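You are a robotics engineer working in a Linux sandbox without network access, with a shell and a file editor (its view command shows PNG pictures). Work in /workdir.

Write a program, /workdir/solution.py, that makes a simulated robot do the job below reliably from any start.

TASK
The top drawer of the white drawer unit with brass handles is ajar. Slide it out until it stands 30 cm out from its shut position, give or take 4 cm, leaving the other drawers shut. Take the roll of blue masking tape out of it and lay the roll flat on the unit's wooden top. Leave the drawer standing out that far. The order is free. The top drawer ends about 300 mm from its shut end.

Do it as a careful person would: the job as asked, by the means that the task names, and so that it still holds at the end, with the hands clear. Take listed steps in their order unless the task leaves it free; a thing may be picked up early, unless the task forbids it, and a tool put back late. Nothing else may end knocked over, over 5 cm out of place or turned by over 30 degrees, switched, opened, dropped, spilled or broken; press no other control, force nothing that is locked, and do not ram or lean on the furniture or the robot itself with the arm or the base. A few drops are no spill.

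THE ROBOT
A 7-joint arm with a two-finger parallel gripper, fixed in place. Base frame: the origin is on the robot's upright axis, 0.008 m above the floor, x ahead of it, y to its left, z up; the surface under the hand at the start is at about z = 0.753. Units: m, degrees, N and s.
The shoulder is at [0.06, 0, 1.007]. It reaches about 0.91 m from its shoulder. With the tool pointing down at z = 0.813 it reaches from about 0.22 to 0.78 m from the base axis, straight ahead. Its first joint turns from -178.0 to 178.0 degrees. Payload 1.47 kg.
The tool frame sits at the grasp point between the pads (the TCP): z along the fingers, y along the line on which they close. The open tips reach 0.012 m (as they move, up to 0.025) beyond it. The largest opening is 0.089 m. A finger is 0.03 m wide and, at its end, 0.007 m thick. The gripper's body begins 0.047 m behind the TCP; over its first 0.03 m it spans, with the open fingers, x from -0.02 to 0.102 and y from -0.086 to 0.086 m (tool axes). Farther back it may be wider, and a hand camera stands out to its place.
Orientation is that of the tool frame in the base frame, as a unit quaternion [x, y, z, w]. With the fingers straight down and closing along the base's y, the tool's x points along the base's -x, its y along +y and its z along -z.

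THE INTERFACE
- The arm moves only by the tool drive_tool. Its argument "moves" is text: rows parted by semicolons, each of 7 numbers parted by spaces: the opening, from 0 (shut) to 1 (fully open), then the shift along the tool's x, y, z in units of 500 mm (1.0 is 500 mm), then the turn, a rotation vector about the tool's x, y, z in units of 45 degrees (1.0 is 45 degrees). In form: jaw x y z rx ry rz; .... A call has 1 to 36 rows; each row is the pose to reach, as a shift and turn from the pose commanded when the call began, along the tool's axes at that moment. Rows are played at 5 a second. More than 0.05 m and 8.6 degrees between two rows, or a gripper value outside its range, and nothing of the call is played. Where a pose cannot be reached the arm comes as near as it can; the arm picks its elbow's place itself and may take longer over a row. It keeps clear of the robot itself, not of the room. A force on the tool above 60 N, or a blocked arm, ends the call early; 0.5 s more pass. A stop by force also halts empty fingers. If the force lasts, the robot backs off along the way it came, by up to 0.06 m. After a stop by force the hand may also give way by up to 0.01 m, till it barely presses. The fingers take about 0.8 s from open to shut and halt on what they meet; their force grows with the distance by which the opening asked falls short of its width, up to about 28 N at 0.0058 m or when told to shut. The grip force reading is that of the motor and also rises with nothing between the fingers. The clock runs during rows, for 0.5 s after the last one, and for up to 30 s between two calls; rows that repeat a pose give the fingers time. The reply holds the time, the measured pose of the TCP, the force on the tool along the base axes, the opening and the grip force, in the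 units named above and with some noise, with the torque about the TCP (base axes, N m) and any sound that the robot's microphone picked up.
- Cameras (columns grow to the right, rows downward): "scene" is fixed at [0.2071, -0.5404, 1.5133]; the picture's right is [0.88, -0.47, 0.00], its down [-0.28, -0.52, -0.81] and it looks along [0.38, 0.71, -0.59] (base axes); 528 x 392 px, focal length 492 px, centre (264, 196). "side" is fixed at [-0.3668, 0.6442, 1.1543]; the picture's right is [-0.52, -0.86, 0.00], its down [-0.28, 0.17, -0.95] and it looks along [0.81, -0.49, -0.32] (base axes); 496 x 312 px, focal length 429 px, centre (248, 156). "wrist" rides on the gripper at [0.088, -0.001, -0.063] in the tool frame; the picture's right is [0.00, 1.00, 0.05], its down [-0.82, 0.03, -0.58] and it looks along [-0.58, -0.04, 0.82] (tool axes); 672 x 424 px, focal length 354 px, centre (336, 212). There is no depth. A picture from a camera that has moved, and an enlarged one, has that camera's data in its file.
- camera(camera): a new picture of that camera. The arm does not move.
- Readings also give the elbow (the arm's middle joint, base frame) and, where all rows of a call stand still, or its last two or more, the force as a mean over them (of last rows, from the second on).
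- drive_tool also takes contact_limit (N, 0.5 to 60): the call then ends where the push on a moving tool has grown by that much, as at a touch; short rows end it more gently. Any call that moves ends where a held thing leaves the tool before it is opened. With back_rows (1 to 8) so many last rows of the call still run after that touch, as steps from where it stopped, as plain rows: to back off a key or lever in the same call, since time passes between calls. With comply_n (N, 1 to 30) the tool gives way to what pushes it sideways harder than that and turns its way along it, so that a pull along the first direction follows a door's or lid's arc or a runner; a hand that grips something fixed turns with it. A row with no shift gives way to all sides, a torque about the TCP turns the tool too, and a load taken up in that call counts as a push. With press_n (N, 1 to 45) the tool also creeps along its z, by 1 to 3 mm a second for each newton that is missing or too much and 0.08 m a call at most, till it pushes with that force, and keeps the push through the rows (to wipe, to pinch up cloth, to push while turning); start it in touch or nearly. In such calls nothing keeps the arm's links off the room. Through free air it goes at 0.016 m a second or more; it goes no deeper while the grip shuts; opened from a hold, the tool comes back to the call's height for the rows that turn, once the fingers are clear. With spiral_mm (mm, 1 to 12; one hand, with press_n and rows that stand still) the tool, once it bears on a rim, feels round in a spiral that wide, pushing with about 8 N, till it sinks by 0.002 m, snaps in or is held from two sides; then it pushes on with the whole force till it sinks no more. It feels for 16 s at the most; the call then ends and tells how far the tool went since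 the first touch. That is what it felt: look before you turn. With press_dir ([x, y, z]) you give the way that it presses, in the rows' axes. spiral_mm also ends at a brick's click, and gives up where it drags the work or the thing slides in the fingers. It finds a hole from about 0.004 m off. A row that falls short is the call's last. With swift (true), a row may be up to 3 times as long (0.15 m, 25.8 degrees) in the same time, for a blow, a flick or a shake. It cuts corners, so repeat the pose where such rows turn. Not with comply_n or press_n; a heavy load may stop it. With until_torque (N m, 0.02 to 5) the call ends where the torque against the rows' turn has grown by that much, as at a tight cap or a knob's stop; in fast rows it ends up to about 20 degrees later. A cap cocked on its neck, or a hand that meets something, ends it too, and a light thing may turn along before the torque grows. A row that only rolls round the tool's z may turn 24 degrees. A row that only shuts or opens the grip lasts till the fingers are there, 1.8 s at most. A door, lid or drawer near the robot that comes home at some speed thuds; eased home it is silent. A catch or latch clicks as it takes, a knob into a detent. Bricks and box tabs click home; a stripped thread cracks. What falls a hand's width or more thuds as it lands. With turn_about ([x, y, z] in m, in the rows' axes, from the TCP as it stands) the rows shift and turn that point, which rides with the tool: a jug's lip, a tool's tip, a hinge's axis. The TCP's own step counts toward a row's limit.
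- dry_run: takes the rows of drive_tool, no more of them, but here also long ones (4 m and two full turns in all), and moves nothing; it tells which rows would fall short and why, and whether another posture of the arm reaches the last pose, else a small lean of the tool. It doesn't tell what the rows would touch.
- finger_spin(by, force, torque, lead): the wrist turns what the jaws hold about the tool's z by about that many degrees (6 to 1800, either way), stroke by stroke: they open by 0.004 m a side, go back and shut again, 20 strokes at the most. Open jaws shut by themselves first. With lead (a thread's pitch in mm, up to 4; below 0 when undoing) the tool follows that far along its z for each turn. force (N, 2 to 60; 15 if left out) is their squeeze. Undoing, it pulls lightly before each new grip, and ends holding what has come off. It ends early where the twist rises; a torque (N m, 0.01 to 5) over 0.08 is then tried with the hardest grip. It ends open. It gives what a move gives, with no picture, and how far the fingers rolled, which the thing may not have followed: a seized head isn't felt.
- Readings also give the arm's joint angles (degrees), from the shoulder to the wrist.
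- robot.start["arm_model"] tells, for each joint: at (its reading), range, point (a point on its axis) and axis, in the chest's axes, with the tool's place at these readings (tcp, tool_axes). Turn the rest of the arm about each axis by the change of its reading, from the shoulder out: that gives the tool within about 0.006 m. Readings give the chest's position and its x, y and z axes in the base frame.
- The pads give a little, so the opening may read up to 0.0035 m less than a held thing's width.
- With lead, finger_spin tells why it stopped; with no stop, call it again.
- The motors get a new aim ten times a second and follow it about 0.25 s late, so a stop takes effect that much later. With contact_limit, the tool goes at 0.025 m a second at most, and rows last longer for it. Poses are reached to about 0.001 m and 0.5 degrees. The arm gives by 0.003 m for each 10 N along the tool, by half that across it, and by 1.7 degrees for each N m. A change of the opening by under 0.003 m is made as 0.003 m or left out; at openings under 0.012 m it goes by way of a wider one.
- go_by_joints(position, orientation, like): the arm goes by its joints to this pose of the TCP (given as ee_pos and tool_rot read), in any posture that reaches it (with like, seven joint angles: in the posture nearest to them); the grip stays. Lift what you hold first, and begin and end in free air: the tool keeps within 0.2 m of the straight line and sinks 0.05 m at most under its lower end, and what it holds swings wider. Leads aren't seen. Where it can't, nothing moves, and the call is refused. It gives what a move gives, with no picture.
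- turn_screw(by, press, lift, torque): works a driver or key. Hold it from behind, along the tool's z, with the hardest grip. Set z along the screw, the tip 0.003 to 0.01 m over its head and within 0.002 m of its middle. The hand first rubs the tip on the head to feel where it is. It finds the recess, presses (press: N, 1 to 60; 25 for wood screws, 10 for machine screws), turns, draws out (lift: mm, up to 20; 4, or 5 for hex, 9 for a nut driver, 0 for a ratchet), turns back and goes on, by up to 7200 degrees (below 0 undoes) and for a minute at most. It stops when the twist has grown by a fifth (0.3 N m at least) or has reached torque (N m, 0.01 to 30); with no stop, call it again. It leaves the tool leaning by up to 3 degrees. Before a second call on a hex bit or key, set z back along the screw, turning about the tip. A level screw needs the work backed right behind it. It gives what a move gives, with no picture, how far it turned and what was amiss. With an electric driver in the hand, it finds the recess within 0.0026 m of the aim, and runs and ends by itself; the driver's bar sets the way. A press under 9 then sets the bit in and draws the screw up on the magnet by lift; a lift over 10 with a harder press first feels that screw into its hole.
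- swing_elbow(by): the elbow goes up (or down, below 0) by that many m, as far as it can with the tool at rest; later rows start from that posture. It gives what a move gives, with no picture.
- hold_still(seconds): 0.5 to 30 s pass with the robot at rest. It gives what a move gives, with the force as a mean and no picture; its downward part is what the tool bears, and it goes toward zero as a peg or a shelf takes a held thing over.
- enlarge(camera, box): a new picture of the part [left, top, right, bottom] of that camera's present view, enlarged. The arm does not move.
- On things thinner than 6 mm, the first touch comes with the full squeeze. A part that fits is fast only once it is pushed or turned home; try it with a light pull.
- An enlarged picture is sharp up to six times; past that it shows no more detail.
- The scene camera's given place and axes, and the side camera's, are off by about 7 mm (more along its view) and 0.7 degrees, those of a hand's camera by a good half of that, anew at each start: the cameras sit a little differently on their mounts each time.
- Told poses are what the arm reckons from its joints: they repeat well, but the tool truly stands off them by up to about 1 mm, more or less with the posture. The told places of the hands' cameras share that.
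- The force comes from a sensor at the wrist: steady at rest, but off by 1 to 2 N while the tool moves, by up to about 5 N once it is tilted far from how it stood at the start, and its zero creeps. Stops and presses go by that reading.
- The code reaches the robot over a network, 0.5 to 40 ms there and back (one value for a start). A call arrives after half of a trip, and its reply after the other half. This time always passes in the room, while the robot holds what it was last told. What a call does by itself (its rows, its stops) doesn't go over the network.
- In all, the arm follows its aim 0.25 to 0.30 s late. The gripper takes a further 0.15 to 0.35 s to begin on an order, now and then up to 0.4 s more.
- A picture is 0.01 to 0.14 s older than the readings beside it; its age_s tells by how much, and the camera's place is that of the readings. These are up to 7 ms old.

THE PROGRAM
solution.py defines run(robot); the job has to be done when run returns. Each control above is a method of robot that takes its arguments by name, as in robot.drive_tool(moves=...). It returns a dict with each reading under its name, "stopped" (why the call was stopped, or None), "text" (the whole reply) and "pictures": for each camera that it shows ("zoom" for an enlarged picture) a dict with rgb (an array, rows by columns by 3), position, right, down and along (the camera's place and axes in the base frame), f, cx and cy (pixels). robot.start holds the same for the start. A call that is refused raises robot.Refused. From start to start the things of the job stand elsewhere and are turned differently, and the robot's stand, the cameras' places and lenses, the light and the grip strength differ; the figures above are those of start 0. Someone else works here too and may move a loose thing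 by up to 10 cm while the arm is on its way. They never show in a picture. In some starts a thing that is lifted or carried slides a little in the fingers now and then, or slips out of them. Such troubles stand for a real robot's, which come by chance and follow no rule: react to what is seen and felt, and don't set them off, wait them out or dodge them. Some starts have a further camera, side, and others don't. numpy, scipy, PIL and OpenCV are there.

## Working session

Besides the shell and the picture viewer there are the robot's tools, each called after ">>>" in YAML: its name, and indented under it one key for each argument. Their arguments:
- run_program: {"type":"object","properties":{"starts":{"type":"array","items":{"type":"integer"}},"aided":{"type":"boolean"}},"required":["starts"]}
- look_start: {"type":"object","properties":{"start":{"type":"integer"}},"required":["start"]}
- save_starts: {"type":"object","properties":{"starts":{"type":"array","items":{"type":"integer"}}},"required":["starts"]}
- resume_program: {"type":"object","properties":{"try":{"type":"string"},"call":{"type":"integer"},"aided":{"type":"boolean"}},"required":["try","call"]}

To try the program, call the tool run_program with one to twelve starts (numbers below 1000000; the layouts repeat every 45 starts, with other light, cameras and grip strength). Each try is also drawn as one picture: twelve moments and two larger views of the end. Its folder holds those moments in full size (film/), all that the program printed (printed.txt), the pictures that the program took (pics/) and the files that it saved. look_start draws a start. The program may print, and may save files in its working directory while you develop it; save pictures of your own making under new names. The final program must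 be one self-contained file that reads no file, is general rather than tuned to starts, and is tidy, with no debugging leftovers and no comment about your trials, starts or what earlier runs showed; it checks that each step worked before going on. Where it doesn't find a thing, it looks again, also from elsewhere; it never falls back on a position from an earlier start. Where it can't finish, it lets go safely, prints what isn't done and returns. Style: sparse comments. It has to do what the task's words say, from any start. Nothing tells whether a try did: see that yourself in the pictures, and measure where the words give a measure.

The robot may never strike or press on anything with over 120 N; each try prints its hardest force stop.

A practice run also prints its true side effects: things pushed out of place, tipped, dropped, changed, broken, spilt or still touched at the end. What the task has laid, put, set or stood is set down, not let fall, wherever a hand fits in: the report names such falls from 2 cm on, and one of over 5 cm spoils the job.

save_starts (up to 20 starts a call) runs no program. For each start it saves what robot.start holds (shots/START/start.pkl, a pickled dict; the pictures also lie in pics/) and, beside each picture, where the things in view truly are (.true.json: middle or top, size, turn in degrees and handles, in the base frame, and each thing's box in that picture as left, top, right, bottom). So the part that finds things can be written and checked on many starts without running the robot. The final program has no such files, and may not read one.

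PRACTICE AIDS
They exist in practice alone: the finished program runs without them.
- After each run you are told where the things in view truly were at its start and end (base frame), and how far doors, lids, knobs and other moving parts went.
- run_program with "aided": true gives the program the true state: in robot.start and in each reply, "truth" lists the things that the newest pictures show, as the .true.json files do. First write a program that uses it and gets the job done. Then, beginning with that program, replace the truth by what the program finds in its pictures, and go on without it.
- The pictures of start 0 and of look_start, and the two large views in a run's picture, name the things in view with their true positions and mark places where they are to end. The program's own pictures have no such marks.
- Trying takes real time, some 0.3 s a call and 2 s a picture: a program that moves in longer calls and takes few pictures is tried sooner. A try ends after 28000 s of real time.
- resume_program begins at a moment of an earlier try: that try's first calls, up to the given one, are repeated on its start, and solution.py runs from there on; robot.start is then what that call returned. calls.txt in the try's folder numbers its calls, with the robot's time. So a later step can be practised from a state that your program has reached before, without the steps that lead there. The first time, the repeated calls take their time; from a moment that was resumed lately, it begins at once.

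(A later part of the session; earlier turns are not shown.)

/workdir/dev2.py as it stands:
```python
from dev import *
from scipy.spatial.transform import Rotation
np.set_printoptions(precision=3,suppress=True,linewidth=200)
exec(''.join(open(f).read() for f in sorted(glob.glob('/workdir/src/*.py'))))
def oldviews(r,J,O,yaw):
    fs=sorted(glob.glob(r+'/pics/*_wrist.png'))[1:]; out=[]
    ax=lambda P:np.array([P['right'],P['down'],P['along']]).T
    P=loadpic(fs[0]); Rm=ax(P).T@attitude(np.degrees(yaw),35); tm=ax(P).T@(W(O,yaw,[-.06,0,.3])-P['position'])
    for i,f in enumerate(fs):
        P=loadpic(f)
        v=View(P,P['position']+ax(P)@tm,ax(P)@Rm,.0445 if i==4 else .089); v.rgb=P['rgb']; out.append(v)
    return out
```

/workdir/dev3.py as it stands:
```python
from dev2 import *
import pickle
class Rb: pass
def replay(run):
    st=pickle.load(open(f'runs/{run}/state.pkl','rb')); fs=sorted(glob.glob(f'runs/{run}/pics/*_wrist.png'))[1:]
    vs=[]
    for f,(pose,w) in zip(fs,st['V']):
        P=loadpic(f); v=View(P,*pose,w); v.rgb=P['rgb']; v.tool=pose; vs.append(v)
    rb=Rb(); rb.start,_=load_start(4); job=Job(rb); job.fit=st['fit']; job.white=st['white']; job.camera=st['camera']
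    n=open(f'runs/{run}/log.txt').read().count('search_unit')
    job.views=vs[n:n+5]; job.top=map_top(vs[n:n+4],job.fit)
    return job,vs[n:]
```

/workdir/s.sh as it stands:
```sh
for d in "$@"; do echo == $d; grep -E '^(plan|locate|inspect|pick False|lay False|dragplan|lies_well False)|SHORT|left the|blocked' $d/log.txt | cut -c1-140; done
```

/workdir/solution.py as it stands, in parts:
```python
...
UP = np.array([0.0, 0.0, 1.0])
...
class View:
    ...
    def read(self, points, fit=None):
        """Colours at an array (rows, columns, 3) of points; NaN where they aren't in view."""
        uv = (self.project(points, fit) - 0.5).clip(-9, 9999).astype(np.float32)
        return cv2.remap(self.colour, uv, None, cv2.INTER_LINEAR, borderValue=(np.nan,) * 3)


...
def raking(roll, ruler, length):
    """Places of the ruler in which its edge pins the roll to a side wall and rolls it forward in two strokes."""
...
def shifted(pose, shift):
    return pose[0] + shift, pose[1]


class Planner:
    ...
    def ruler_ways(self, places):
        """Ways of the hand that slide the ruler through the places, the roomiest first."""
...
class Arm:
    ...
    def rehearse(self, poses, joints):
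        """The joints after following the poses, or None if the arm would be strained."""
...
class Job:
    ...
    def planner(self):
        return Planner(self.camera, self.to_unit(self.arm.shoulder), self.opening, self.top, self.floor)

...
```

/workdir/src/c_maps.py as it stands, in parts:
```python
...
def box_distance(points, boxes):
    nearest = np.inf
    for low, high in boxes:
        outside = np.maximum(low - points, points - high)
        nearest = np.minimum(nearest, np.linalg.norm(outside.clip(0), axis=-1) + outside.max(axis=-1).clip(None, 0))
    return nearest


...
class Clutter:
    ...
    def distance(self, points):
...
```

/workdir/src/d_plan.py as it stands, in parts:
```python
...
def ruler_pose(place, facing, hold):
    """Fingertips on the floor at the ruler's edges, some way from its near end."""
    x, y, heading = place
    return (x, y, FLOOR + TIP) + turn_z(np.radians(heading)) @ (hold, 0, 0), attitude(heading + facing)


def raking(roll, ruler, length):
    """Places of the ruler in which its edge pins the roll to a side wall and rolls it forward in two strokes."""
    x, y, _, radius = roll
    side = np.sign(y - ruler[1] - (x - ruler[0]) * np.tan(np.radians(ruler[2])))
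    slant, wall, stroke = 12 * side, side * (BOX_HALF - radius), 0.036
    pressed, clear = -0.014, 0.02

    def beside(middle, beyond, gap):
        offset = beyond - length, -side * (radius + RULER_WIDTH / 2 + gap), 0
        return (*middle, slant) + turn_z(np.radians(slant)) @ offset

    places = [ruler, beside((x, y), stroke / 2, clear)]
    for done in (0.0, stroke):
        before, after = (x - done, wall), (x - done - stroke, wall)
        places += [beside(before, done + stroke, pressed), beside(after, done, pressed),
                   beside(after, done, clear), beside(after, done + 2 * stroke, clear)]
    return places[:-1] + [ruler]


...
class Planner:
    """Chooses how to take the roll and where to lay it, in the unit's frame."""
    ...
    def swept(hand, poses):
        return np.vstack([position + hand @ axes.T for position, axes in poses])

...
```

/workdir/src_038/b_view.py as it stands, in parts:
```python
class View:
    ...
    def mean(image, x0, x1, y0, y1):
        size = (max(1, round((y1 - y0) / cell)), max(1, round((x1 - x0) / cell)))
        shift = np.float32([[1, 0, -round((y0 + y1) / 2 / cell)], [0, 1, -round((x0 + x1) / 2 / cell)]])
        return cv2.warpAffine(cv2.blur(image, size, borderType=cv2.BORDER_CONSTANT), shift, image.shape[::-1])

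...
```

>>> run_program:
  starts: [40,85,130]

```text
start 40: the program ran to its end; ended at 266 s after 114 calls; force stops 0; side effects: none; picture: runs/040_start40/film.png
truly, at the start (base frame, m): top drawer middle [0.64, -0.221, 0.683], slid to 0.06 (shut 0.0, open 0.475); top of the drawer unit top [0.737, -0.311, 0.777], turned -133.0 degrees; kitchen scale tare button middle [0.493, -0.304, 0.796], slid to -0.0 (shut 0.0, open 0.002); kitchen scale middle [0.583, -0.255, 0.786], turned -94.0 degrees; turntable platter middle [0.355, -0.523, 0.794], turned to 0.0 degrees (shut 0.0, open 360.0); turntable switch middle [0.276, -0.449, 0.778], turned to -7.0 degrees (shut -7.0, open 7.0); display turntable middle [0.352, -0.52, 0.774], turned -133.0 degrees; teaspoon middle [0.728, -0.447, 0.784], turned -127.0 degrees; weighing cup middle [0.702, -0.1, 0.802], turned -133.0 degrees; curing box lid middle [0.563, -0.676, 0.856], turned to -0.0 degrees (shut 0.0, open 105.0); UV key middle [0.479, -0.666, 0.799], slid to -0.0 (shut 0.0, open 0.002); model grit tub lid middle [0.819, -0.251, 0.831], turned -148.0 degrees
truly, at the end (base frame, m): top drawer middle [0.467, -0.059, 0.683], slid to 0.2966 (shut 0.0, open 0.475); masking tape middle [0.63, -0.427, 0.788], turned -143.0 degrees; top of the drawer unit top [0.737, -0.311, 0.777], turned -133.0 degrees; clothes peg's jaw middle [0.398, -0.141, 0.681], turned to -0.0 degrees (shut 0.0, open 14.0); weighing cup middle [0.702, -0.1, 0.802], turned -133.0 degrees; clothes peg middle [0.402, -0.136, 0.674], turned -128.0 degrees; clothes peg's jaw middle [0.42, -0.161, 0.681], turned to -0.0 degrees (shut 0.0, open 14.0); clothes peg middle [0.424, -0.156, 0.674], turned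 -137.0 degrees; kitchen scale middle [0.583, -0.255, 0.786], turned -94.0 degrees; clothes peg's jaw middle [0.443, -0.182, 0.681], turned to -0.0 degrees (shut 0.0, open 14.0); kitchen scale tare button middle [0.493, -0.304, 0.796], slid to -0.0 (shut 0.0, open 0.002); clothes peg middle [0.446, -0.177, 0.674], turned -125.0 degrees; pencil middle [0.624, -0.001, 0.675], turned -43.0 degrees; ruler middle [0.637, -0.055, 0.672], turned -41.0 degrees
truly, parts that move: top drawer slides from 0 (shut) to 475 (open) mm: 60 at the start, 60 to 297.1 on the way, 296.6 at the end; kitchen scale tare button slides from 0 (shut) to 2 (open) mm: -0 at the start, -0 to -0 on the way, -0 at the end; turntable platter turns from 0 (shut) to 360 (open) degrees: 0 at the start, 0 to 0 on the way, 0 at the end; turntable switch turns from -7 (shut) to 7 (open) degrees: -7 at the start, -7 to -7 on the way, -7 at the end; curing box lid turns from 0 (shut) to 105 (open) degrees: -0 at the start, -0 to -0 on the way, -0 at the end; UV key slides from 0 (shut) to 2 (open) mm: -0 at the start, -0 to -0 on the way, -0 at the end; dial turns from 0 (shut) to 355 (open) degrees: 0 at the start, 0 to 0 on the way, 0 at the end; clothes peg's jaw turns from 0 (shut) to 14 (open) degrees: -0 at the start, -0 to -0 on the way, -0 at the end
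Done: the roll lies on the top and the drawer stands 30 cm out.

start 85: the program ran to its end; ended at 270 s after 117 calls; force stops 0; side effects: none; picture: runs/040_start85/film.png
truly, at the start (base frame, m): top drawer middle [0.64, -0.221, 0.683], slid to 0.06 (shut 0.0, open 0.475); top of the drawer unit top [0.737, -0.311, 0.777], turned -133.0 degrees; weighing cup middle [0.702, -0.1, 0.802], turned -133.0 degrees; kitchen scale middle [0.583, -0.255, 0.786], turned -94.0 degrees; kitchen scale tare button middle [0.493, -0.304, 0.796], slid to -0.0 (shut 0.0, open 0.002)
truly, at the end (base frame, m): top drawer middle [0.467, -0.059, 0.683], slid to 0.2965 (shut 0.0, open 0.475); masking tape middle [0.632, -0.426, 0.788], turned -79.0 degrees; top of the drawer unit top [0.737, -0.311, 0.777], turned -133.0 degrees; clothes peg's jaw middle [0.398, -0.141, 0.681], turned to -0.0 degrees (shut 0.0, open 14.0); weighing cup middle [0.702, -0.1, 0.802], turned -133.0 degrees; clothes peg's jaw middle [0.419, -0.161, 0.681], turned to -0.0 degrees (shut 0.0, open 14.0); clothes peg middle [0.424, -0.156, 0.674], turned -137.0 degrees; kitchen scale middle [0.583, -0.255, 0.786], turned -94.0 degrees; clothes peg's jaw middle [0.442, -0.182, 0.681], turned to -0.0 degrees (shut 0.0, open 14.0); kitchen scale tare button middle [0.493, -0.304, 0.796], slid to -0.0 (shut 0.0, open 0.002); clothes peg middle [0.446, -0.176, 0.674], turned -125.0 degrees; pencil middle [0.624, -0.001, 0.675], turned -43.0 degrees; ruler middle [0.635, -0.057, 0.672], turned -41.0 degrees
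truly, parts that move: top drawer slides from 0 (shut) to 475 (open) mm: 60 at the start, 60 to 297.1 on the way, 296.5 at the end; kitchen scale tare button slides from 0 (shut) to 2 (open) mm: -0 at the start, -0 to -0 on the way, -0 at the end; dial turns from 0 (shut) to 355 (open) degrees: 0 at the start, 0 to 0 on the way, 0 at the end; curing box lid turns from 0 (shut) to 105 (open) degrees: -0 at the start, -0 to -0 on the way, -0 at the end; turntable platter turns from 0 (shut) to 360 (open) degrees: 0 at the start, 0 to 0 on the way, 0 at the end; second drawer slides from 0 (shut) to 475 (open) mm: 0 at the start, 0 to 0 on the way, 0 at the end; third drawer slides from 0 (shut) to 475 (open) mm: -0 at the start, -0 to -0 on the way, -0 at the end; clothes peg's jaw turns from 0 (shut) to 14 (open) degrees: -0 at the start, -0 to -0 on the way, -0 at the end
Done: the roll lies on the top and the drawer stands 30 cm out.

start 130: the program ran to its end; ended at 268 s after 115 calls; force stops 0; side effects: none; picture: runs/040_start130/film.png
truly, at the start (base frame, m): top drawer middle [0.64, -0.221, 0.683], slid to 0.06 (shut 0.0, open 0.475); top of the drawer unit top [0.737, -0.311, 0.777], turned -133.0 degrees; kitchen scale tare button middle [0.493, -0.304, 0.796], slid to -0.0 (shut 0.0, open 0.002); kitchen scale middle [0.583, -0.255, 0.786], turned -94.0 degrees; weighing cup middle [0.702, -0.1, 0.802], turned -133.0 degrees; model grit tub lid middle [0.819, -0.251, 0.831], turned -148.0 degrees; turntable switch middle [0.276, -0.449, 0.778], turned to -7.0 degrees (shut -7.0, open 7.0)
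truly, at the end (base frame, m): top drawer middle [0.467, -0.059, 0.683], slid to 0.2964 (shut 0.0, open 0.475); masking tape middle [0.623, -0.425, 0.788], turned 167.0 degrees; top of the drawer unit top [0.737, -0.311, 0.777], turned -133.0 degrees; clothes peg's jaw middle [0.398, -0.141, 0.681], turned to -0.0 degrees (shut 0.0, open 14.0); weighing cup middle [0.702, -0.1, 0.802], turned -133.0 degrees; clothes peg middle [0.403, -0.136, 0.674], turned -128.0 degrees; clothes peg's jaw middle [0.42, -0.161, 0.681], turned to -0.0 degrees (shut 0.0, open 14.0); kitchen scale middle [0.583, -0.255, 0.786], turned -94.0 degrees; clothes peg's jaw middle [0.443, -0.182, 0.681], turned to -0.0 degrees (shut 0.0, open 14.0); kitchen scale tare button middle [0.493, -0.304, 0.796], slid to -0.0 (shut 0.0, open 0.002); clothes peg middle [0.446, -0.177, 0.674], turned -125.0 degrees; pencil middle [0.624, -0.001, 0.675], turned -43.0 degrees; ruler middle [0.64, -0.052, 0.672], turned -41.0 degrees
truly, parts that move: top drawer slides from 0 (shut) to 475 (open) mm: 60 at the start, 59.8 to 297.1 on the way, 296.4 at the end; kitchen scale tare button slides from 0 (shut) to 2 (open) mm: -0 at the start, -0 to -0 on the way, -0 at the end; turntable switch turns from -7 (shut) to 7 (open) degrees: -7 at the start, -7 to -7 on the way, -7 at the end; dial turns from 0 (shut) to 355 (open) degrees: 0 at the start, 0 to 0 on the way, 0 at the end; curing box lid turns from 0 (shut) to 105 (open) degrees: -0 at the start, -0 to -0 on the way, -0 at the end; turntable platter turns from 0 (shut) to 360 (open) degrees: 0 at the start, 0 to 0 on the way, 0 at the end; clothes peg's jaw turns from 0 (shut) to 14 (open) degrees: -0 at the start, -0 to -0 on the way, -0 at the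 end; clothes peg's jaw turns from 0 (shut) to 14 (open) degrees: -0 at the start, -0 to -0 on the way, -0 at the end
Done: the roll lies on the top and the drawer stands 30 cm out.
```

```bash
cd /workdir && cat src/*.py > good_040_final.py; sh s.sh runs/040_*; sed -n '/dragplan None/,/^draw_out/p' runs/040_start40/log.txt | cut -c1-170; grep -h "^spot_ruler" runs/040_*/log.txt
```

```text
== runs/040_start130
locate_roll [ 0.154 -0.118 -0.105  0.056] opening 0.296 
plan None 0.3s
plan None 0.3s
dragplan None
locate_roll [ 0.057 -0.128 -0.105  0.053] opening 0.296 
plan None 0.3s
plan None 0.3s
dragplan ((-10, 79), array([ 0.017, -0.128, -0.082]), array([-0.003, -0.008, -0.082]))
locate_roll [ 0.036 -0.008 -0.105  0.053] opening 0.296 
plan None 0.3s
plan None 0.3s
dragplan ((-10, 79), array([-0.004, -0.008, -0.082]), array([-0.084,  0.012, -0.082]))
locate_roll [-0.044  0.012 -0.105  0.053] opening 0.296 
plan ((70, 20), (-15, 20), array([ 0.286, -0.162,  0.   ,  0.053]), 'h 0.055') 1.8s
inspect_top [ 0.284 -0.16   0.001  0.053] opening 0.296 
== runs/040_start40
locate_roll [ 0.153 -0.122 -0.105  0.056] opening 0.296 
plan None 0.3s
plan None 0.3s
dragplan None
locate_roll [ 0.065 -0.132 -0.105  0.054] opening 0.296 
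plan None 0.3s
plan None 0.3s
dragplan ((-15, 79), array([ 0.024, -0.132, -0.081]), array([ 0.004, -0.012, -0.081]))
locate_roll [ 0.038 -0.009 -0.105  0.053] opening 0.296 
plan None 0.3s
plan None 0.3s
dragplan ((-10, 79), array([-0.001, -0.009, -0.082]), array([-0.081,  0.011, -0.082]))
locate_roll [-0.04   0.013 -0.105  0.053] opening 0.296 
plan ((10, 35), (-15, 35), array([ 0.292, -0.156,  0.   ,  0.053]), 'h 0.055') 1.5s
inspect_top [ 0.292 -0.157  0.     0.053] opening 0.296 
== runs/040_start85
locate_roll [ 0.156 -0.119 -0.105  0.056] opening 0.296 
plan None 0.3s
plan None 0.3s
dragplan None
locate_roll [ 0.052 -0.13  -0.105  0.054] opening 0.296 
plan None 0.3s
plan None 0.3s
dragplan ((-15, 79), array([ 0.011, -0.13 , -0.081]), array([-0.009, -0.01 , -0.081]))
locate_roll [ 0.03  -0.008 -0.105  0.053] opening 0.296 
plan None 0.3s
plan None 0.3s
dragplan ((-10, 79), array([-0.011, -0.008, -0.081]), array([-0.071,  0.012, -0.081]))
locate_roll [-0.031  0.012 -0.105  0.053] opening 0.296 
plan ((-40, 35), (0, 35), array([ 0.292, -0.156,  0.   ,  0.053]), 'h 0.055') 1.4s
inspect_top [ 0.292 -0.155 -0.     0.054] opening 0.296 
dragplan None
    73.7 [-0.148  0.02   0.22 ] miss 1 [ 39 -42 -41 146 -13  52 -38] F [0.0, 0.1, 0.1] Tz 0.0 w 0.04   
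  pic 9
spot_ruler (array([-0.125,  0.11 ,  2.517]), np.float64(0.33455194569379093)) opening 0.296 
    81.0 [-0.069  0.112 -0.05 ] miss 2 [  24   31  -21  123   21   30 -152] F [0.1, 0.3, 0.1] Tz 0.0 w 0.0448   
    85.2 [-0.071  0.112 -0.082] miss 6 [  21   35  -18  122   23   26 -153] F [-0.4, -0.1, 0.2] Tz 0.01 w 0.0448 3.0 in row 18: the force on the tool changed by as much  
    85.9 [-0.07   0.113 -0.081] miss 1 [  20   35  -17  122   23   26 -154] F [-0.3, -0.1, -0.2] Tz 0.01 w 0.0448   
    87.3 [-0.07   0.113 -0.081] miss 0 [  20   35  -17  122   23   26 -154] F [-0.2, 0.0, 0.2] Tz 0.01 w 0.0364   
    112.8 [-0.07   0.113 -0.081] miss 0 [  20   35  -16  122   22   26 -153] F [-1.0, 0.3, 2.8] Tz 0.01 w 0.0364 10.0  
    113.9 [-0.07   0.113 -0.082] miss 1 [  20   35  -17  122   22   25 -153] F [-0.2, 0.1, 0.1] Tz 0.0 w 0.0456   
    115.9 [-0.07   0.112 -0.051] miss 1 [  22   30  -19  123   19   29 -151] F [-0.1, 0.4, 0.2] Tz 0.0 w 0.0456 15.0  
slide_ruler None opening 0.296 
    120.4 [-0.147  0.021  0.22 ] miss 2 [ 15 -32 -21 145   8  52 -55] F [0.1, 0.2, -0.4] Tz 0.0 w 0.0456   
  pic 10
spot_ruler (array([-0.125,  0.111,  2.463]), np.float64(0.33387360976294933)) opening 0.296 
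    122.7 [-0.148  0.019  0.221] miss 1 [ 15 -33 -21 146   7  52 -54] F [-0.2, 0.0, -0.2] Tz -0.01 w 0.0456   
  pic 11
 seen opening 0.29511540143087267
 find_roll (None, 0.0)
    127.7 [-0.16 -0.    0.06] miss 0 [ 14 -15  -8 160 -49  31 -78] F [-0.2, 0.1, 0.2] Tz 0.01 w 0.0456   
  pic 12
    132.7 [-0.151  0.     0.12 ] miss 1 [ 10 -17 -11 146  -4  51 -34] F [0.1, 0.0, 0.0] Tz 0.0 w 0.0456   
 find_roll (array([ 0.065, -0.132, -0.107,  0.054]), 0.86)
locate_roll [ 0.065 -0.132 -0.105  0.054] opening 0.296 
plan None 0.3s
    137.5 [-0.07   0.001  0.121] miss 1 [-40  -8  51 145 -63  49 127] F [-0.5, 0.1, 0.1] Tz 0.03 w 0.0456   
plan None 0.3s
dragplan ((-15, 79), array([ 0.024, -0.132, -0.081]), array([ 0.004, -0.012, -0.081]))
    142.8 [-0.05  -0.131 -0.02 ] miss 1 [ -52   12   36  158 -126   46  161] F [-0.5, 0.0, 0.2] Tz 0.03 w 0.0   
    149.4 [ 0.007 -0.128 -0.052] miss 1 [ -40   37   28  150 -136   84  170] F [-0.2, -0.2, -0.1] Tz 0.02 w 0.0 3.0  
    151.2 [ 0.007 -0.127 -0.06 ] miss 5 [ -40   39   28  149 -136   84  170] F [-0.4, -0.1, 0.6] Tz 0.06 w 0.0 3.0 in row 6: the force on the tool changed by as much a 
    157.9 [-0.006 -0.008 -0.056] miss 2 [ -37   38   39  137 -117   69  156] F [-1.5, -0.9, 8.3] Tz 0.05 w 0.0   
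    163.7 [-0.051 -0.01  -0.049] miss 4 [ -40   32   43  143 -111   63  155] F [-0.6, 0.0, -0.2] Tz 0.05 w 0.0 8.0  
    165.8 [-0.07  0.    0.12] miss 1 [-46 -10  56 146 -62  48 125] F [-0.2, -0.3, -0.2] Tz 0.03 w 0.0   
draw_out None opening 0.296 
spot_ruler (array([-0.124,  0.113,  2.386]), np.float64(0.34090419681072237)) opening 0.296 
spot_ruler (array([-0.124,  0.119,  1.975]), np.float64(0.3416969045996665)) opening 0.296 
spot_ruler (array([-0.125,  0.11 ,  2.517]), np.float64(0.33455194569379093)) opening 0.296 
spot_ruler (array([-0.125,  0.111,  2.463]), np.float64(0.33387360976294933)) opening 0.296 
spot_ruler (array([-0.123,  0.111,  2.231]), np.float64(0.3317429918732415)) opening 0.296 
spot_ruler (array([-0.123,  0.111,  1.953]), np.float64(0.33119589089554674)) opening 0.296 
```

View /workdir/runs/040_start40/film.png

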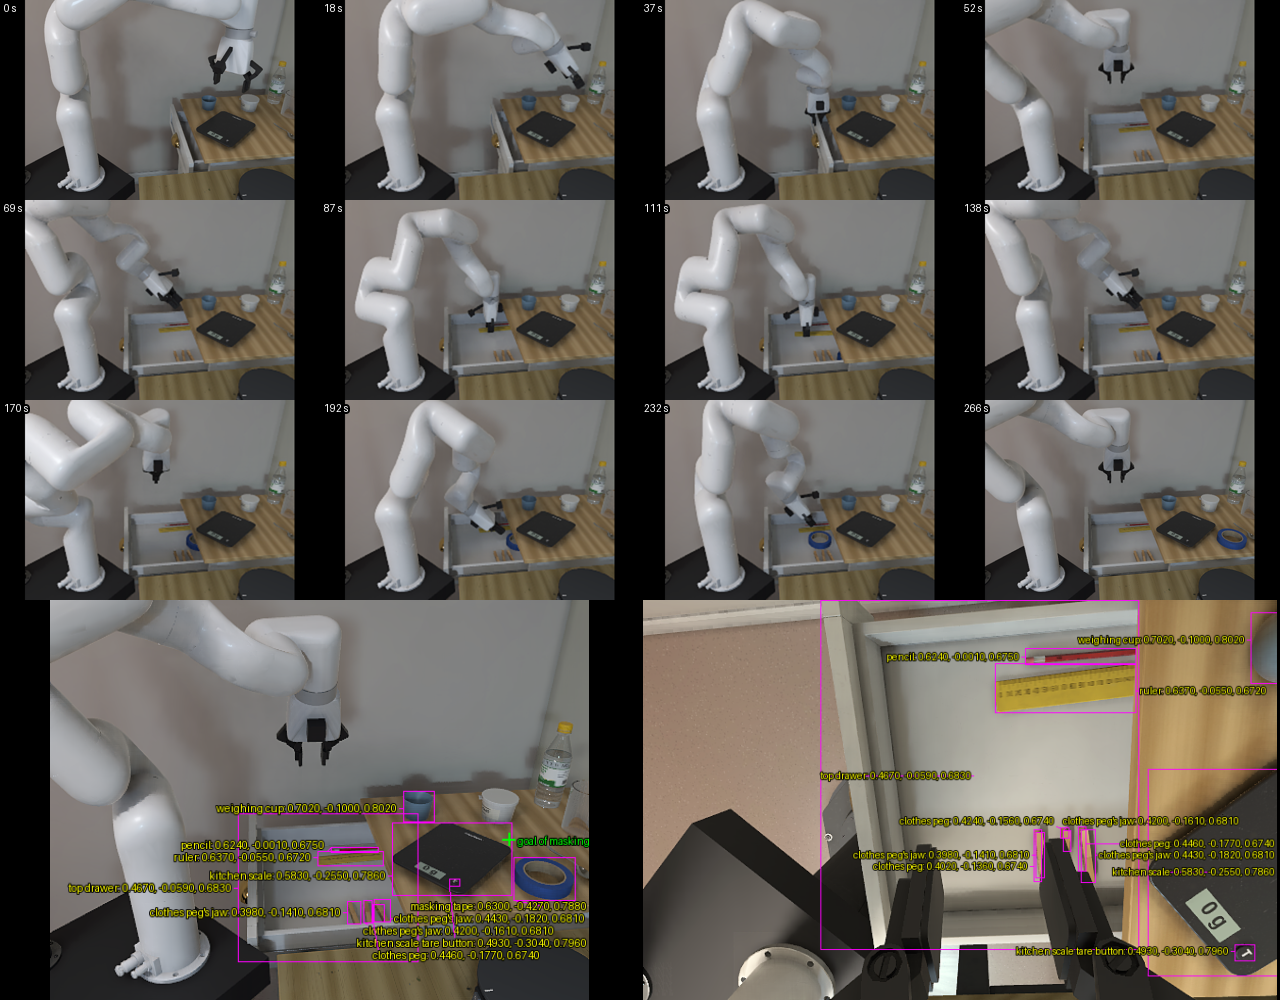

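```bash
cd /workdir && sed -i 's/pressed, clear = -0.014, 0.02/pressed, clear = -0.011, 0.02/' src/d_plan.py && cat > force_rake.py <<'E'

_drag = Planner.drag
Planner.drag = lambda s, roll: None if roll[0] > 0.09 else _drag(s, roll)
E
cat src/*.py trace.py force_rake.py > solution.py
```

```text
(no output)
```

>>> run_program:
  starts: [228,234,257,175]
  aided: true

```text
start 228: the program ran to its end; ended at 111 s after 68 calls; force stops 0; side effects: none; picture: runs/041_start228/film.png
truly, at the start (base frame, m): top drawer middle [0.616, 0.349, 0.692], slid to 0.06 (shut 0.0, open 0.475); top of the drawer unit top [0.749, 0.359, 0.785], turned -86.0 degrees
truly, at the end (base frame, m): top drawer middle [0.375, 0.33, 0.692], slid to 0.3019 (shut 0.0, open 0.475); top of the drawer unit top [0.749, 0.359, 0.785], turned -86.0 degrees; clothes peg's jaw middle [0.336, 0.22, 0.69], turned to -0.0 degrees (shut 0.0, open 14.0); weighing cup middle [0.568, 0.443, 0.811], turned -67.0 degrees; clothes peg's jaw middle [0.365, 0.222, 0.69], turned to -0.0 degrees (shut 0.0, open 14.0); clothes peg middle [0.335, 0.227, 0.683], turned -81.0 degrees; clothes peg's jaw middle [0.396, 0.225, 0.69], turned to -0.0 degrees (shut 0.0, open 14.0); clothes peg middle [0.365, 0.229, 0.683], turned -90.0 degrees; ruler middle [0.42, 0.439, 0.681], turned 3.0 degrees; kitchen scale tare button middle [0.569, 0.208, 0.804], slid to -0.0 (shut 0.0, open 0.002); pencil middle [0.415, 0.488, 0.684], turned 4.0 degrees; kitchen scale middle [0.636, 0.285, 0.794], turned -74.0 degrees; model grit tub lid middle [0.676, 0.476, 0.84], turned -39.0 degrees; model grit tub middle [0.678, 0.478, 0.813], turned -39.0 degrees
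truly, parts that move: top drawer slides from 0 (shut) to 475 (open) mm: 60 at the start, 59.9 to 314.4 on the way, 301.9 at the end; kitchen scale tare button slides from 0 (shut) to 2 (open) mm: -0 at the start, -0 to -0 on the way, -0 at the end; dial turns from 0 (shut) to 355 (open) degrees: 0 at the start, 0 to 0 on the way, 0 at the end; curing box lid turns from 0 (shut) to 105 (open) degrees: -0 at the start, -0 to -0 on the way, -0 at the end; turntable platter turns from 0 (shut) to 360 (open) degrees: 0 at the start, 0 to 0 on the way, 0 at the end; clothes peg's jaw turns from 0 (shut) to 14 (open) degrees: -0 at the start, -0 to -0 on the way, -0 at the end; clothes peg's jaw turns from 0 (shut) to 14 (open) degrees: -0 at the start, -0 to -0 on the way, -0 at the end; clothes peg's jaw turns from 0 (shut) to 14 (open) degrees: -0 at the start, -0 to -0 on the way, -0 at the end
Stopped: there is no room to work with the ruler, which is needed to reach the roll
Not done: the roll of tape doesn't lie flat on the unit's top.

start 234: the program ran to its end; ended at 224 s after 112 calls; force stops 0; side effects: none; picture: runs/041_start234/film.png
truly, at the start (base frame, m): top drawer middle [0.671, 0.245, 0.684], slid to 0.06 (shut 0.0, open 0.475); top of the drawer unit top [0.803, 0.236, 0.777], turned -94.0 degrees; turntable switch middle [0.533, -0.162, 0.778], turned to -7.0 degrees (shut -7.0, open 7.0); kitchen scale tare button middle [0.588, 0.105, 0.796], slid to -0.0 (shut 0.0, open 0.002); turntable platter middle [0.641, -0.169, 0.794], turned to 0.0 degrees (shut 0.0, open 360.0); display turntable middle [0.637, -0.169, 0.774], turned -94.0 degrees; kitchen scale middle [0.632, 0.197, 0.786], turned -58.0 degrees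; left turret hatch middle [0.666, -0.38, 0.828], turned to -0.0 degrees (shut 0.0, open 110.0); right turret hatch middle [0.649, -0.407, 0.828], turned to -0.0 degrees (shut 0.0, open 110.0); tank turret middle [0.661, -0.395, 0.816], turned to -0.0 degrees (shut 0.0, open 90.0)
truly, at the end (base frame, m): top drawer middle [0.43, 0.261, 0.684], slid to 0.3006 (shut 0.0, open 0.475); masking tape middle [0.758, 0.072, 0.79], turned 17.0 degrees; top of the drawer unit top [0.803, 0.236, 0.777], turned -94.0 degrees; kitchen scale tare button middle [0.588, 0.105, 0.796], slid to -0.0 (shut 0.0, open 0.002); kitchen scale middle [0.632, 0.197, 0.786], turned -58.0 degrees; weighing cup middle [0.642, 0.377, 0.802], turned -94.0 degrees; clothes peg's jaw middle [0.46, 0.152, 0.682], turned to -0.0 degrees (shut 0.0, open 14.0); pencil middle [0.476, 0.395, 0.675], turned -15.0 degrees; clothes peg's jaw middle [0.474, 0.153, 0.682], turned to -0.0 degrees (shut 0.0, open 14.0); clothes peg middle [0.461, 0.159, 0.675], turned -98.0 degrees; clothes peg middle [0.476, 0.159, 0.675], turned -107.0 degrees; ruler middle [0.564, 0.317, 0.673], turned 26.0 degrees
truly, parts that move: top drawer slides from 0 (shut) to 475 (open) mm: 60 at the start, 59.4 to 345.7 on the way, 300.6 at the end; turntable switch turns from -7 (shut) to 7 (open) degrees: -7 at the start, -7 to -7 on the way, -7 at the end; kitchen scale tare button slides from 0 (shut) to 2 (open) mm: -0 at the start, -0 to -0 on the way, -0 at the end; turntable platter turns from 0 (shut) to 360 (open) degrees: 0 at the start, 0 to 0 on the way, 0 at the end; left turret hatch turns from 0 (shut) to 110 (open) degrees: -0 at the start, -0 to -0 on the way, -0 at the end; right turret hatch turns from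 0 (shut) to 110 (open) degrees: -0 at the start, -0 to -0 on the way, -0 at the end; tank turret turns from 0 (shut) to 90 (open) degrees: -0 at the start, -0 to -0 on the way, -0 at the end; dial turns from 0 (shut) to 355 (open) degrees: 0 at the start, 0 to 0 on the way, 0 at the end
Done: the roll lies on the top and the drawer stands 30 cm out.

start 257: the program ran to its end; ended at 94 s after 61 calls; force stops 0; side effects: none; picture: runs/041_start257/film.png
truly, at the start (base frame, m): top drawer middle [0.604, -0.274, 0.682], slid to 0.06 (shut 0.0, open 0.475); top of the drawer unit top [0.698, -0.368, 0.775], turned -135.0 degrees; kitchen scale tare button middle [0.454, -0.381, 0.794], slid to -0.0 (shut 0.0, open 0.002); weighing cup middle [0.632, -0.144, 0.8], turned -171.0 degrees; kitchen scale middle [0.556, -0.38, 0.784], turned -122.0 degrees; model grit tub lid middle [0.727, -0.244, 0.83], turned -94.0 degrees; model grit tub middle [0.73, -0.244, 0.803], turned -94.0 degrees; turntable switch middle [0.232, -0.489, 0.776], turned to -7.0 degrees (shut -7.0, open 7.0)
truly, at the end (base frame, m): top drawer middle [0.46, -0.129, 0.682], slid to 0.2639 (shut 0.0, open 0.475); top of the drawer unit top [0.698, -0.368, 0.775], turned -135.0 degrees; weighing cup middle [0.632, -0.144, 0.8], turned -171.0 degrees; clothes peg's jaw middle [0.36, -0.18, 0.68], turned to -0.0 degrees (shut 0.0, open 14.0); clothes peg's jaw middle [0.381, -0.2, 0.68], turned to -0.0 degrees (shut 0.0, open 14.0); clothes peg middle [0.364, -0.175, 0.673], turned -130.0 degrees; clothes peg middle [0.385, -0.196, 0.673], turned -139.0 degrees; clothes peg's jaw middle [0.403, -0.222, 0.68], turned to -0.0 degrees (shut 0.0, open 14.0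); pencil middle [0.591, -0.048, 0.673], turned -45.0 degrees; ruler middle [0.612, -0.126, 0.671], turned -45.0 degrees; kitchen scale tare button middle [0.454, -0.381, 0.794], slid to -0.0 (shut 0.0, open 0.002); model grit tub lid middle [0.727, -0.244, 0.83], turned -94.0 degrees; kitchen scale middle [0.556, -0.38, 0.784], turned -122.0 degrees; model grit tub middle [0.73, -0.244, 0.803], turned -94.0 degrees
truly, parts that move: top drawer slides from 0 (shut) to 475 (open) mm: 60 at the start, 59.4 to 266.1 on the way, 263.9 at the end; kitchen scale tare button slides from 0 (shut) to 2 (open) mm: -0 at the start, -0 to -0 on the way, -0 at the end; turntable switch turns from -7 (shut) to 7 (open) degrees: -7 at the start, -7 to -7 on the way, -7 at the end; dial turns from 0 (shut) to 355 (open) degrees: 0 at the start, 0 to 0 on the way, 0 at the end; curing box lid turns from 0 (shut) to 105 (open) degrees: -0 at the start, -0 to -0 on the way, -0 at the end; turntable platter turns from 0 (shut) to 360 (open) degrees: 0 at the start, 0 to 0 on the way, 0 at the end; third drawer slides from 0 (shut) to 475 (open) mm: 0 at the start, 0 to 0 on the way, 0 at the end; clothes peg's jaw turns from 0 (shut) to 14 (open) degrees: -0 at the start, -0 to -0 on the way, -0 at the end
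Stopped: there is no room to work with the ruler, which is needed to reach the roll
Not done: the roll of tape doesn't lie flat on the unit's top.

start 175: the program ran to its end; ended at 291 s after 127 calls; force stops 0; side effects: none; picture: runs/041_start175/film.png
truly, at the start (base frame, m): top drawer middle [0.64, -0.221, 0.683], slid to 0.06 (shut 0.0, open 0.475); top of the drawer unit top [0.737, -0.312, 0.777], turned -133.0 degrees; kitchen scale tare button middle [0.493, -0.304, 0.796], slid to -0.0 (shut 0.0, open 0.002); turntable platter middle [0.355, -0.523, 0.794], turned to 0.0 degrees (shut 0.0, open 360.0); kitchen scale middle [0.583, -0.255, 0.786], turned -94.0 degrees; turntable switch middle [0.276, -0.449, 0.778], turned to -7.0 degrees (shut -7.0, open 7.0); display turntable middle [0.352, -0.52, 0.774], turned -133.0 degrees; UV key middle [0.479, -0.666, 0.799], slid to -0.0 (shut 0.0, open 0.002); curing box lid middle [0.563, -0.676, 0.856], turned to -0.0 degrees (shut 0.0, open 105.0); teaspoon middle [0.728, -0.447, 0.784], turned -127.0 degrees; weighing cup middle [0.702, -0.1, 0.802], turned -133.0 degrees; UV curing box middle [0.566, -0.678, 0.806], turned -133.0 degrees
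truly, at the end (base frame, m): top drawer middle [0.467, -0.059, 0.683], slid to 0.2966 (shut 0.0, open 0.475); masking tape middle [0.632, -0.426, 0.788], turned -98.0 degrees; top of the drawer unit top [0.737, -0.312, 0.777], turned -133.0 degrees; clothes peg's jaw middle [0.398, -0.141, 0.681], turned to -0.0 degrees (shut 0.0, open 14.0); weighing cup middle [0.702, -0.1, 0.802], turned -133.0 degrees; clothes peg middle [0.402, -0.136, 0.674], turned -128.0 degrees; clothes peg's jaw middle [0.419, -0.161, 0.681], turned to -0.0 degrees (shut 0.0, open 14.0); clothes peg middle [0.424, -0.156, 0.674], turned -137.0 degrees; kitchen scale middle [0.583, -0.255, 0.786], turned -94.0 degrees; clothes peg's jaw middle [0.442, -0.182, 0.681], turned to -0.0 degrees (shut 0.0, open 14.0); kitchen scale tare button middle [0.493, -0.304, 0.796], slid to -0.0 (shut 0.0, open 0.002); clothes peg middle [0.446, -0.177, 0.674], turned -125.0 degrees; pencil middle [0.624, -0.001, 0.675], turned -43.0 degrees; ruler middle [0.636, -0.056, 0.672], turned -40.0 degrees
truly, parts that move: top drawer slides from 0 (shut) to 475 (open) mm: 60 at the start, 59.9 to 297.1 on the way, 296.6 at the end; kitchen scale tare button slides from 0 (shut) to 2 (open) mm: -0 at the start, -0 to -0 on the way, -0 at the end; turntable platter turns from 0 (shut) to 360 (open) degrees: 0 at the start, 0 to 0 on the way, 0 at the end; turntable switch turns from -7 (shut) to 7 (open) degrees: -7 at the start, -7 to -7 on the way, -7 at the end; UV key slides from 0 (shut) to 2 (open) mm: -0 at the start, -0 to -0 on the way, -0 at the end; curing box lid turns from 0 (shut) to 105 (open) degrees: -0 at the start, -0 to -0 on the way, -0 at the end; dial turns from 0 (shut) to 355 (open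) degrees: 0 at the start, 0 to 0 on the way, 0 at the end; second drawer slides from 0 (shut) to 475 (open) mm: 0 at the start, 0 to 0 on the way, 0 at the end
The roll wasn't gripped where it had been seen; looking again.
Done: the roll lies on the top and the drawer stands 30 cm out.
```

```bash
cd /workdir && cat src/*.py > solution.py; sh s.sh runs/041_start175 runs/041_start234; sed -n '/dragplan None/,/^spot_ruler/p' runs/041_start228/log.txt | cut -c1-150;  sed -n '/dragplan None/,/^spot_ruler/p' runs/041_start257/log.txt | cut -c1-150; grep -B8 "^pick False" runs/041_start175/log.txt | cut -c1-170
cat > t44.py <<'E'
from dev3 import *
import re
for run in ('041_start228','041_start257'):
    job,vs=replay(run); L=open(f'runs/{run}/log.txt').read()
    l=re.findall(r'locate_roll \[(.*)\] opening (\S+)',L)[-1]; roll=np.array(l[0].split(),float); job.opening=float(l[1])
    m=re.search(r'miss \d+ \[(.*?)\].*\n  pic \d+\nspot_ruler \(array\(\[(.*)\]\), np.float64\((.*?)\)',L); q=np.array(m[1].split(),float); ru=np.array(m[2].split(','),float); ln=float(m[3])
    P=job.planner(); pl=raking(roll,ru,ln); print(run,job.opening,np.array(pl)[:,0]); ways=P.ruler_ways(pl)
    for w in ways: print(np.round(w[0][0][0]-ru[0],3),int(np.sign(w[0][1][0,0])),[job.arm.rehearse(map(job.to_base,[shifted(w[0],.2*UP),*w][:k]),q) for k in (1,2,5)])
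print(job.arm.limits)
E
python t44.py | sed 's/array//g'
```

```text
== runs/041_start175
locate_roll [ 0.155 -0.12  -0.105  0.056] opening 0.296 
plan None 0.3s
plan None 0.3s
locate_roll [ 0.071 -0.131 -0.105  0.054] opening 0.296 
plan None 0.3s
plan None 0.3s
dragplan ((-15, 70), array([ 0.031, -0.131, -0.081]), array([ 0.011, -0.041, -0.081]))
locate_roll [ 0.048 -0.038 -0.105  0.053] opening 0.296 
plan None 0.3s
plan None 0.3s
dragplan ((-10, 79), array([ 0.008, -0.038, -0.082]), array([-0.072,  0.022, -0.082]))
locate_roll [-0.031  0.024 -0.105  0.053] opening 0.296 
plan ((-20, 35), (0, 35), array([ 0.292, -0.156,  0.   ,  0.053]), 'h 0.055') 1.7s
pick False opening 0.296 
locate_roll [-0.086  0.012 -0.105  0.053] opening 0.296 
plan ((-20, 20), (0, 20), array([ 0.292, -0.156,  0.   ,  0.053]), 'h 0.055') 2.3s
inspect_top [ 0.293 -0.154  0.003  0.053] opening 0.296 
== runs/041_start234
locate_roll [ 0.153 -0.026 -0.105  0.055] opening 0.300 
locate_roll [ 0.112 -0.028 -0.105  0.055] opening 0.344 
plan None 0.3s
plan None 0.3s
locate_roll [-0.006 -0.125 -0.105  0.056] opening 0.344 
plan ((10, 35), (-15, 35), array([ 0.256, -0.162,  0.   ,  0.056]), 'h 0.055') 0.8s
inspect_top [ 0.256 -0.166  0.002  0.056] opening 0.344 
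unwound True [ -1.4 -24.  -15.4 132.1  -2.5  61.8 -22.1] [-0.0129, -0.012, 1.295]
plan ((-20, 35), (0, 35), array([ 0.292, -0.156,  0.   ,  0.053]), 'h 0.055') 1.7s
    233.9 [-0.092 -0.011 -0.004] miss 1 [-46  12  48 148 -83  40 138] F [-0.1, -0.4, -0.5] Tz 0.03 w 0.0448   
  pic 17
 find_roll (array([-0.03 ,  0.023, -0.105,  0.053]), 0.89)
    239.2 [-0.063 -0.007 -0.054] miss 20 [-43  28  42 141 -98  47 145] F [-0.2, -0.5, 0.2] Tz 0.04 w 0.0448 4.0 in row 18: the force on the tool changed by as much  
    240.3 [-0.063 -0.007 -0.044] miss 1 [-44  25  43 142 -96  45 144] F [-0.3, -0.2, -0.6] Tz 0.03 w 0.0448 8.0  
    242.1 [-0.092 -0.011 -0.043] miss 0 [-43  22  44 146 -94  45 147] F [-0.2, -0.8, -0.4] Tz 0.05 w 0.0448 15.0  
pick False opening 0.296 
041_start228 0.314 [-0.208 -0.163 -0.152 -0.223 -0.216 -0.146 -0.152 -0.224 -0.217 -0.208]
041_start257 0.264 [-0.111 -0.2   -0.188 -0.26  -0.253 -0.183 -0.189 -0.26  -0.254 -0.111]
[[-175.  175.]
 [-116.  118.]
 [-175.  175.]
 [  -3.  181.]
 [-175.  175.]
 [ -95.  178.]
 [-175.  175.]]
```

```bash
cd /workdir && cat >> t44.py <<'E'
for run in ('041_start228',):
    job,vs=replay(run); L=open(f'runs/{run}/log.txt').read()
    l=re.findall(r'locate_roll \[(.*)\] opening (\S+)',L)[-1]; roll=np.array(l[0].split(),float); job.opening=float(l[1])
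    m=re.search(r'miss \d+ \[(.*?)\].*\n  pic \d+\nspot_ruler \(array\(\[(.*)\]\), np.float64\((.*?)\)',L); q=np.array(m[1].split(),float); ru=np.array(m[2].split(','),float); ln=float(m[3])
    P=job.planner(); pl=raking(roll,ru,ln); print(ru,job.camera[0])
    for f,h in ((0,.02),(180,.06)):
        for p in pl:
            pts=P.swept(P.open_hand,[ruler_pose(p,f,h)]); d=box_distance(pts,P.boxes); print(f,p,d.min().round(3),pts[d.argmin()],P.top.distance(pts).min().round(3))
import pickle
C=np.array([pickle.load(open(f,'rb'))['camera'][0] for f in glob.glob('runs/*/state.pkl')]); print(C.min(0),C.mean(0),C.max(0),C.std(0))
for r in ('040_start40','040_start85','040_start130','041_start175'): print(pickle.load(open(f'runs/{r}/state.pkl','rb'))['camera'][0])
E
python t44.py | tail -26
```

```text
[-0.208  0.109 -1.042] [ 0.091  0.003 -0.063]
0 [-0.208  0.109 -1.042] 0.003 [-0.202  0.181 -0.045] 0.144
0 [ -0.163   0.142 -12.   ] -0.004 [-0.118  0.186 -0.061] 0.104
0 [ -0.152  -0.003 -12.   ] 0.011 [-0.011 -0.014  0.001] 0.066
0 [ -0.223   0.004 -12.   ] 0.034 [-0.261 -0.01  -0.005] 0.135
0 [ -0.216   0.034 -12.   ] 0.04 [-0.254  0.02  -0.005] 0.133
0 [ -0.146   0.019 -12.   ] 0.005 [-0.005  0.009  0.001] 0.063
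0 [ -0.152  -0.011 -12.   ] 0.012 [-0.012 -0.022  0.001] 0.066
0 [ -0.224  -0.003 -12.   ] 0.033 [-0.261 -0.018 -0.005] 0.138
0 [ -0.217   0.027 -12.   ] 0.039 [-0.255  0.012 -0.005] 0.135
0 [-0.208  0.109 -1.042] 0.003 [-0.202  0.181 -0.045] 0.144
180 [-0.208  0.109 -1.042] 0.003 [-0.132  0.18  -0.045] 0.171
180 [ -0.163   0.142 -12.   ] -0.006 [-0.108  0.184 -0.061] 0.13
180 [ -0.152  -0.003 -12.   ] 0.035 [-0.035 -0.006 -0.005] 0.09
180 [ -0.223   0.004 -12.   ] 0.017 [-0.276 -0.005 -0.012] 0.163
180 [ -0.216   0.034 -12.   ] 0.023 [-0.27   0.026 -0.012] 0.162
180 [ -0.146   0.019 -12.   ] 0.03 [-0.03   0.017 -0.005] 0.087
180 [ -0.152  -0.011 -12.   ] 0.036 [-0.036 -0.013 -0.005] 0.09
180 [ -0.224  -0.003 -12.   ] 0.016 [-0.277 -0.012 -0.012] 0.162
180 [ -0.217   0.027 -12.   ] 0.022 [-0.271  0.018 -0.012] 0.16
180 [-0.208  0.109 -1.042] 0.003 [-0.132  0.18  -0.045] 0.171
[ 0.083 -0.007 -0.067] [ 0.09  -0.001 -0.064] [ 0.096  0.006 -0.06 ] [0.003 0.003 0.002]
[ 0.093 -0.004 -0.063]
[ 0.092  0.    -0.062]
[ 0.089 -0.002 -0.064]
[ 0.094  0.    -0.066]
```

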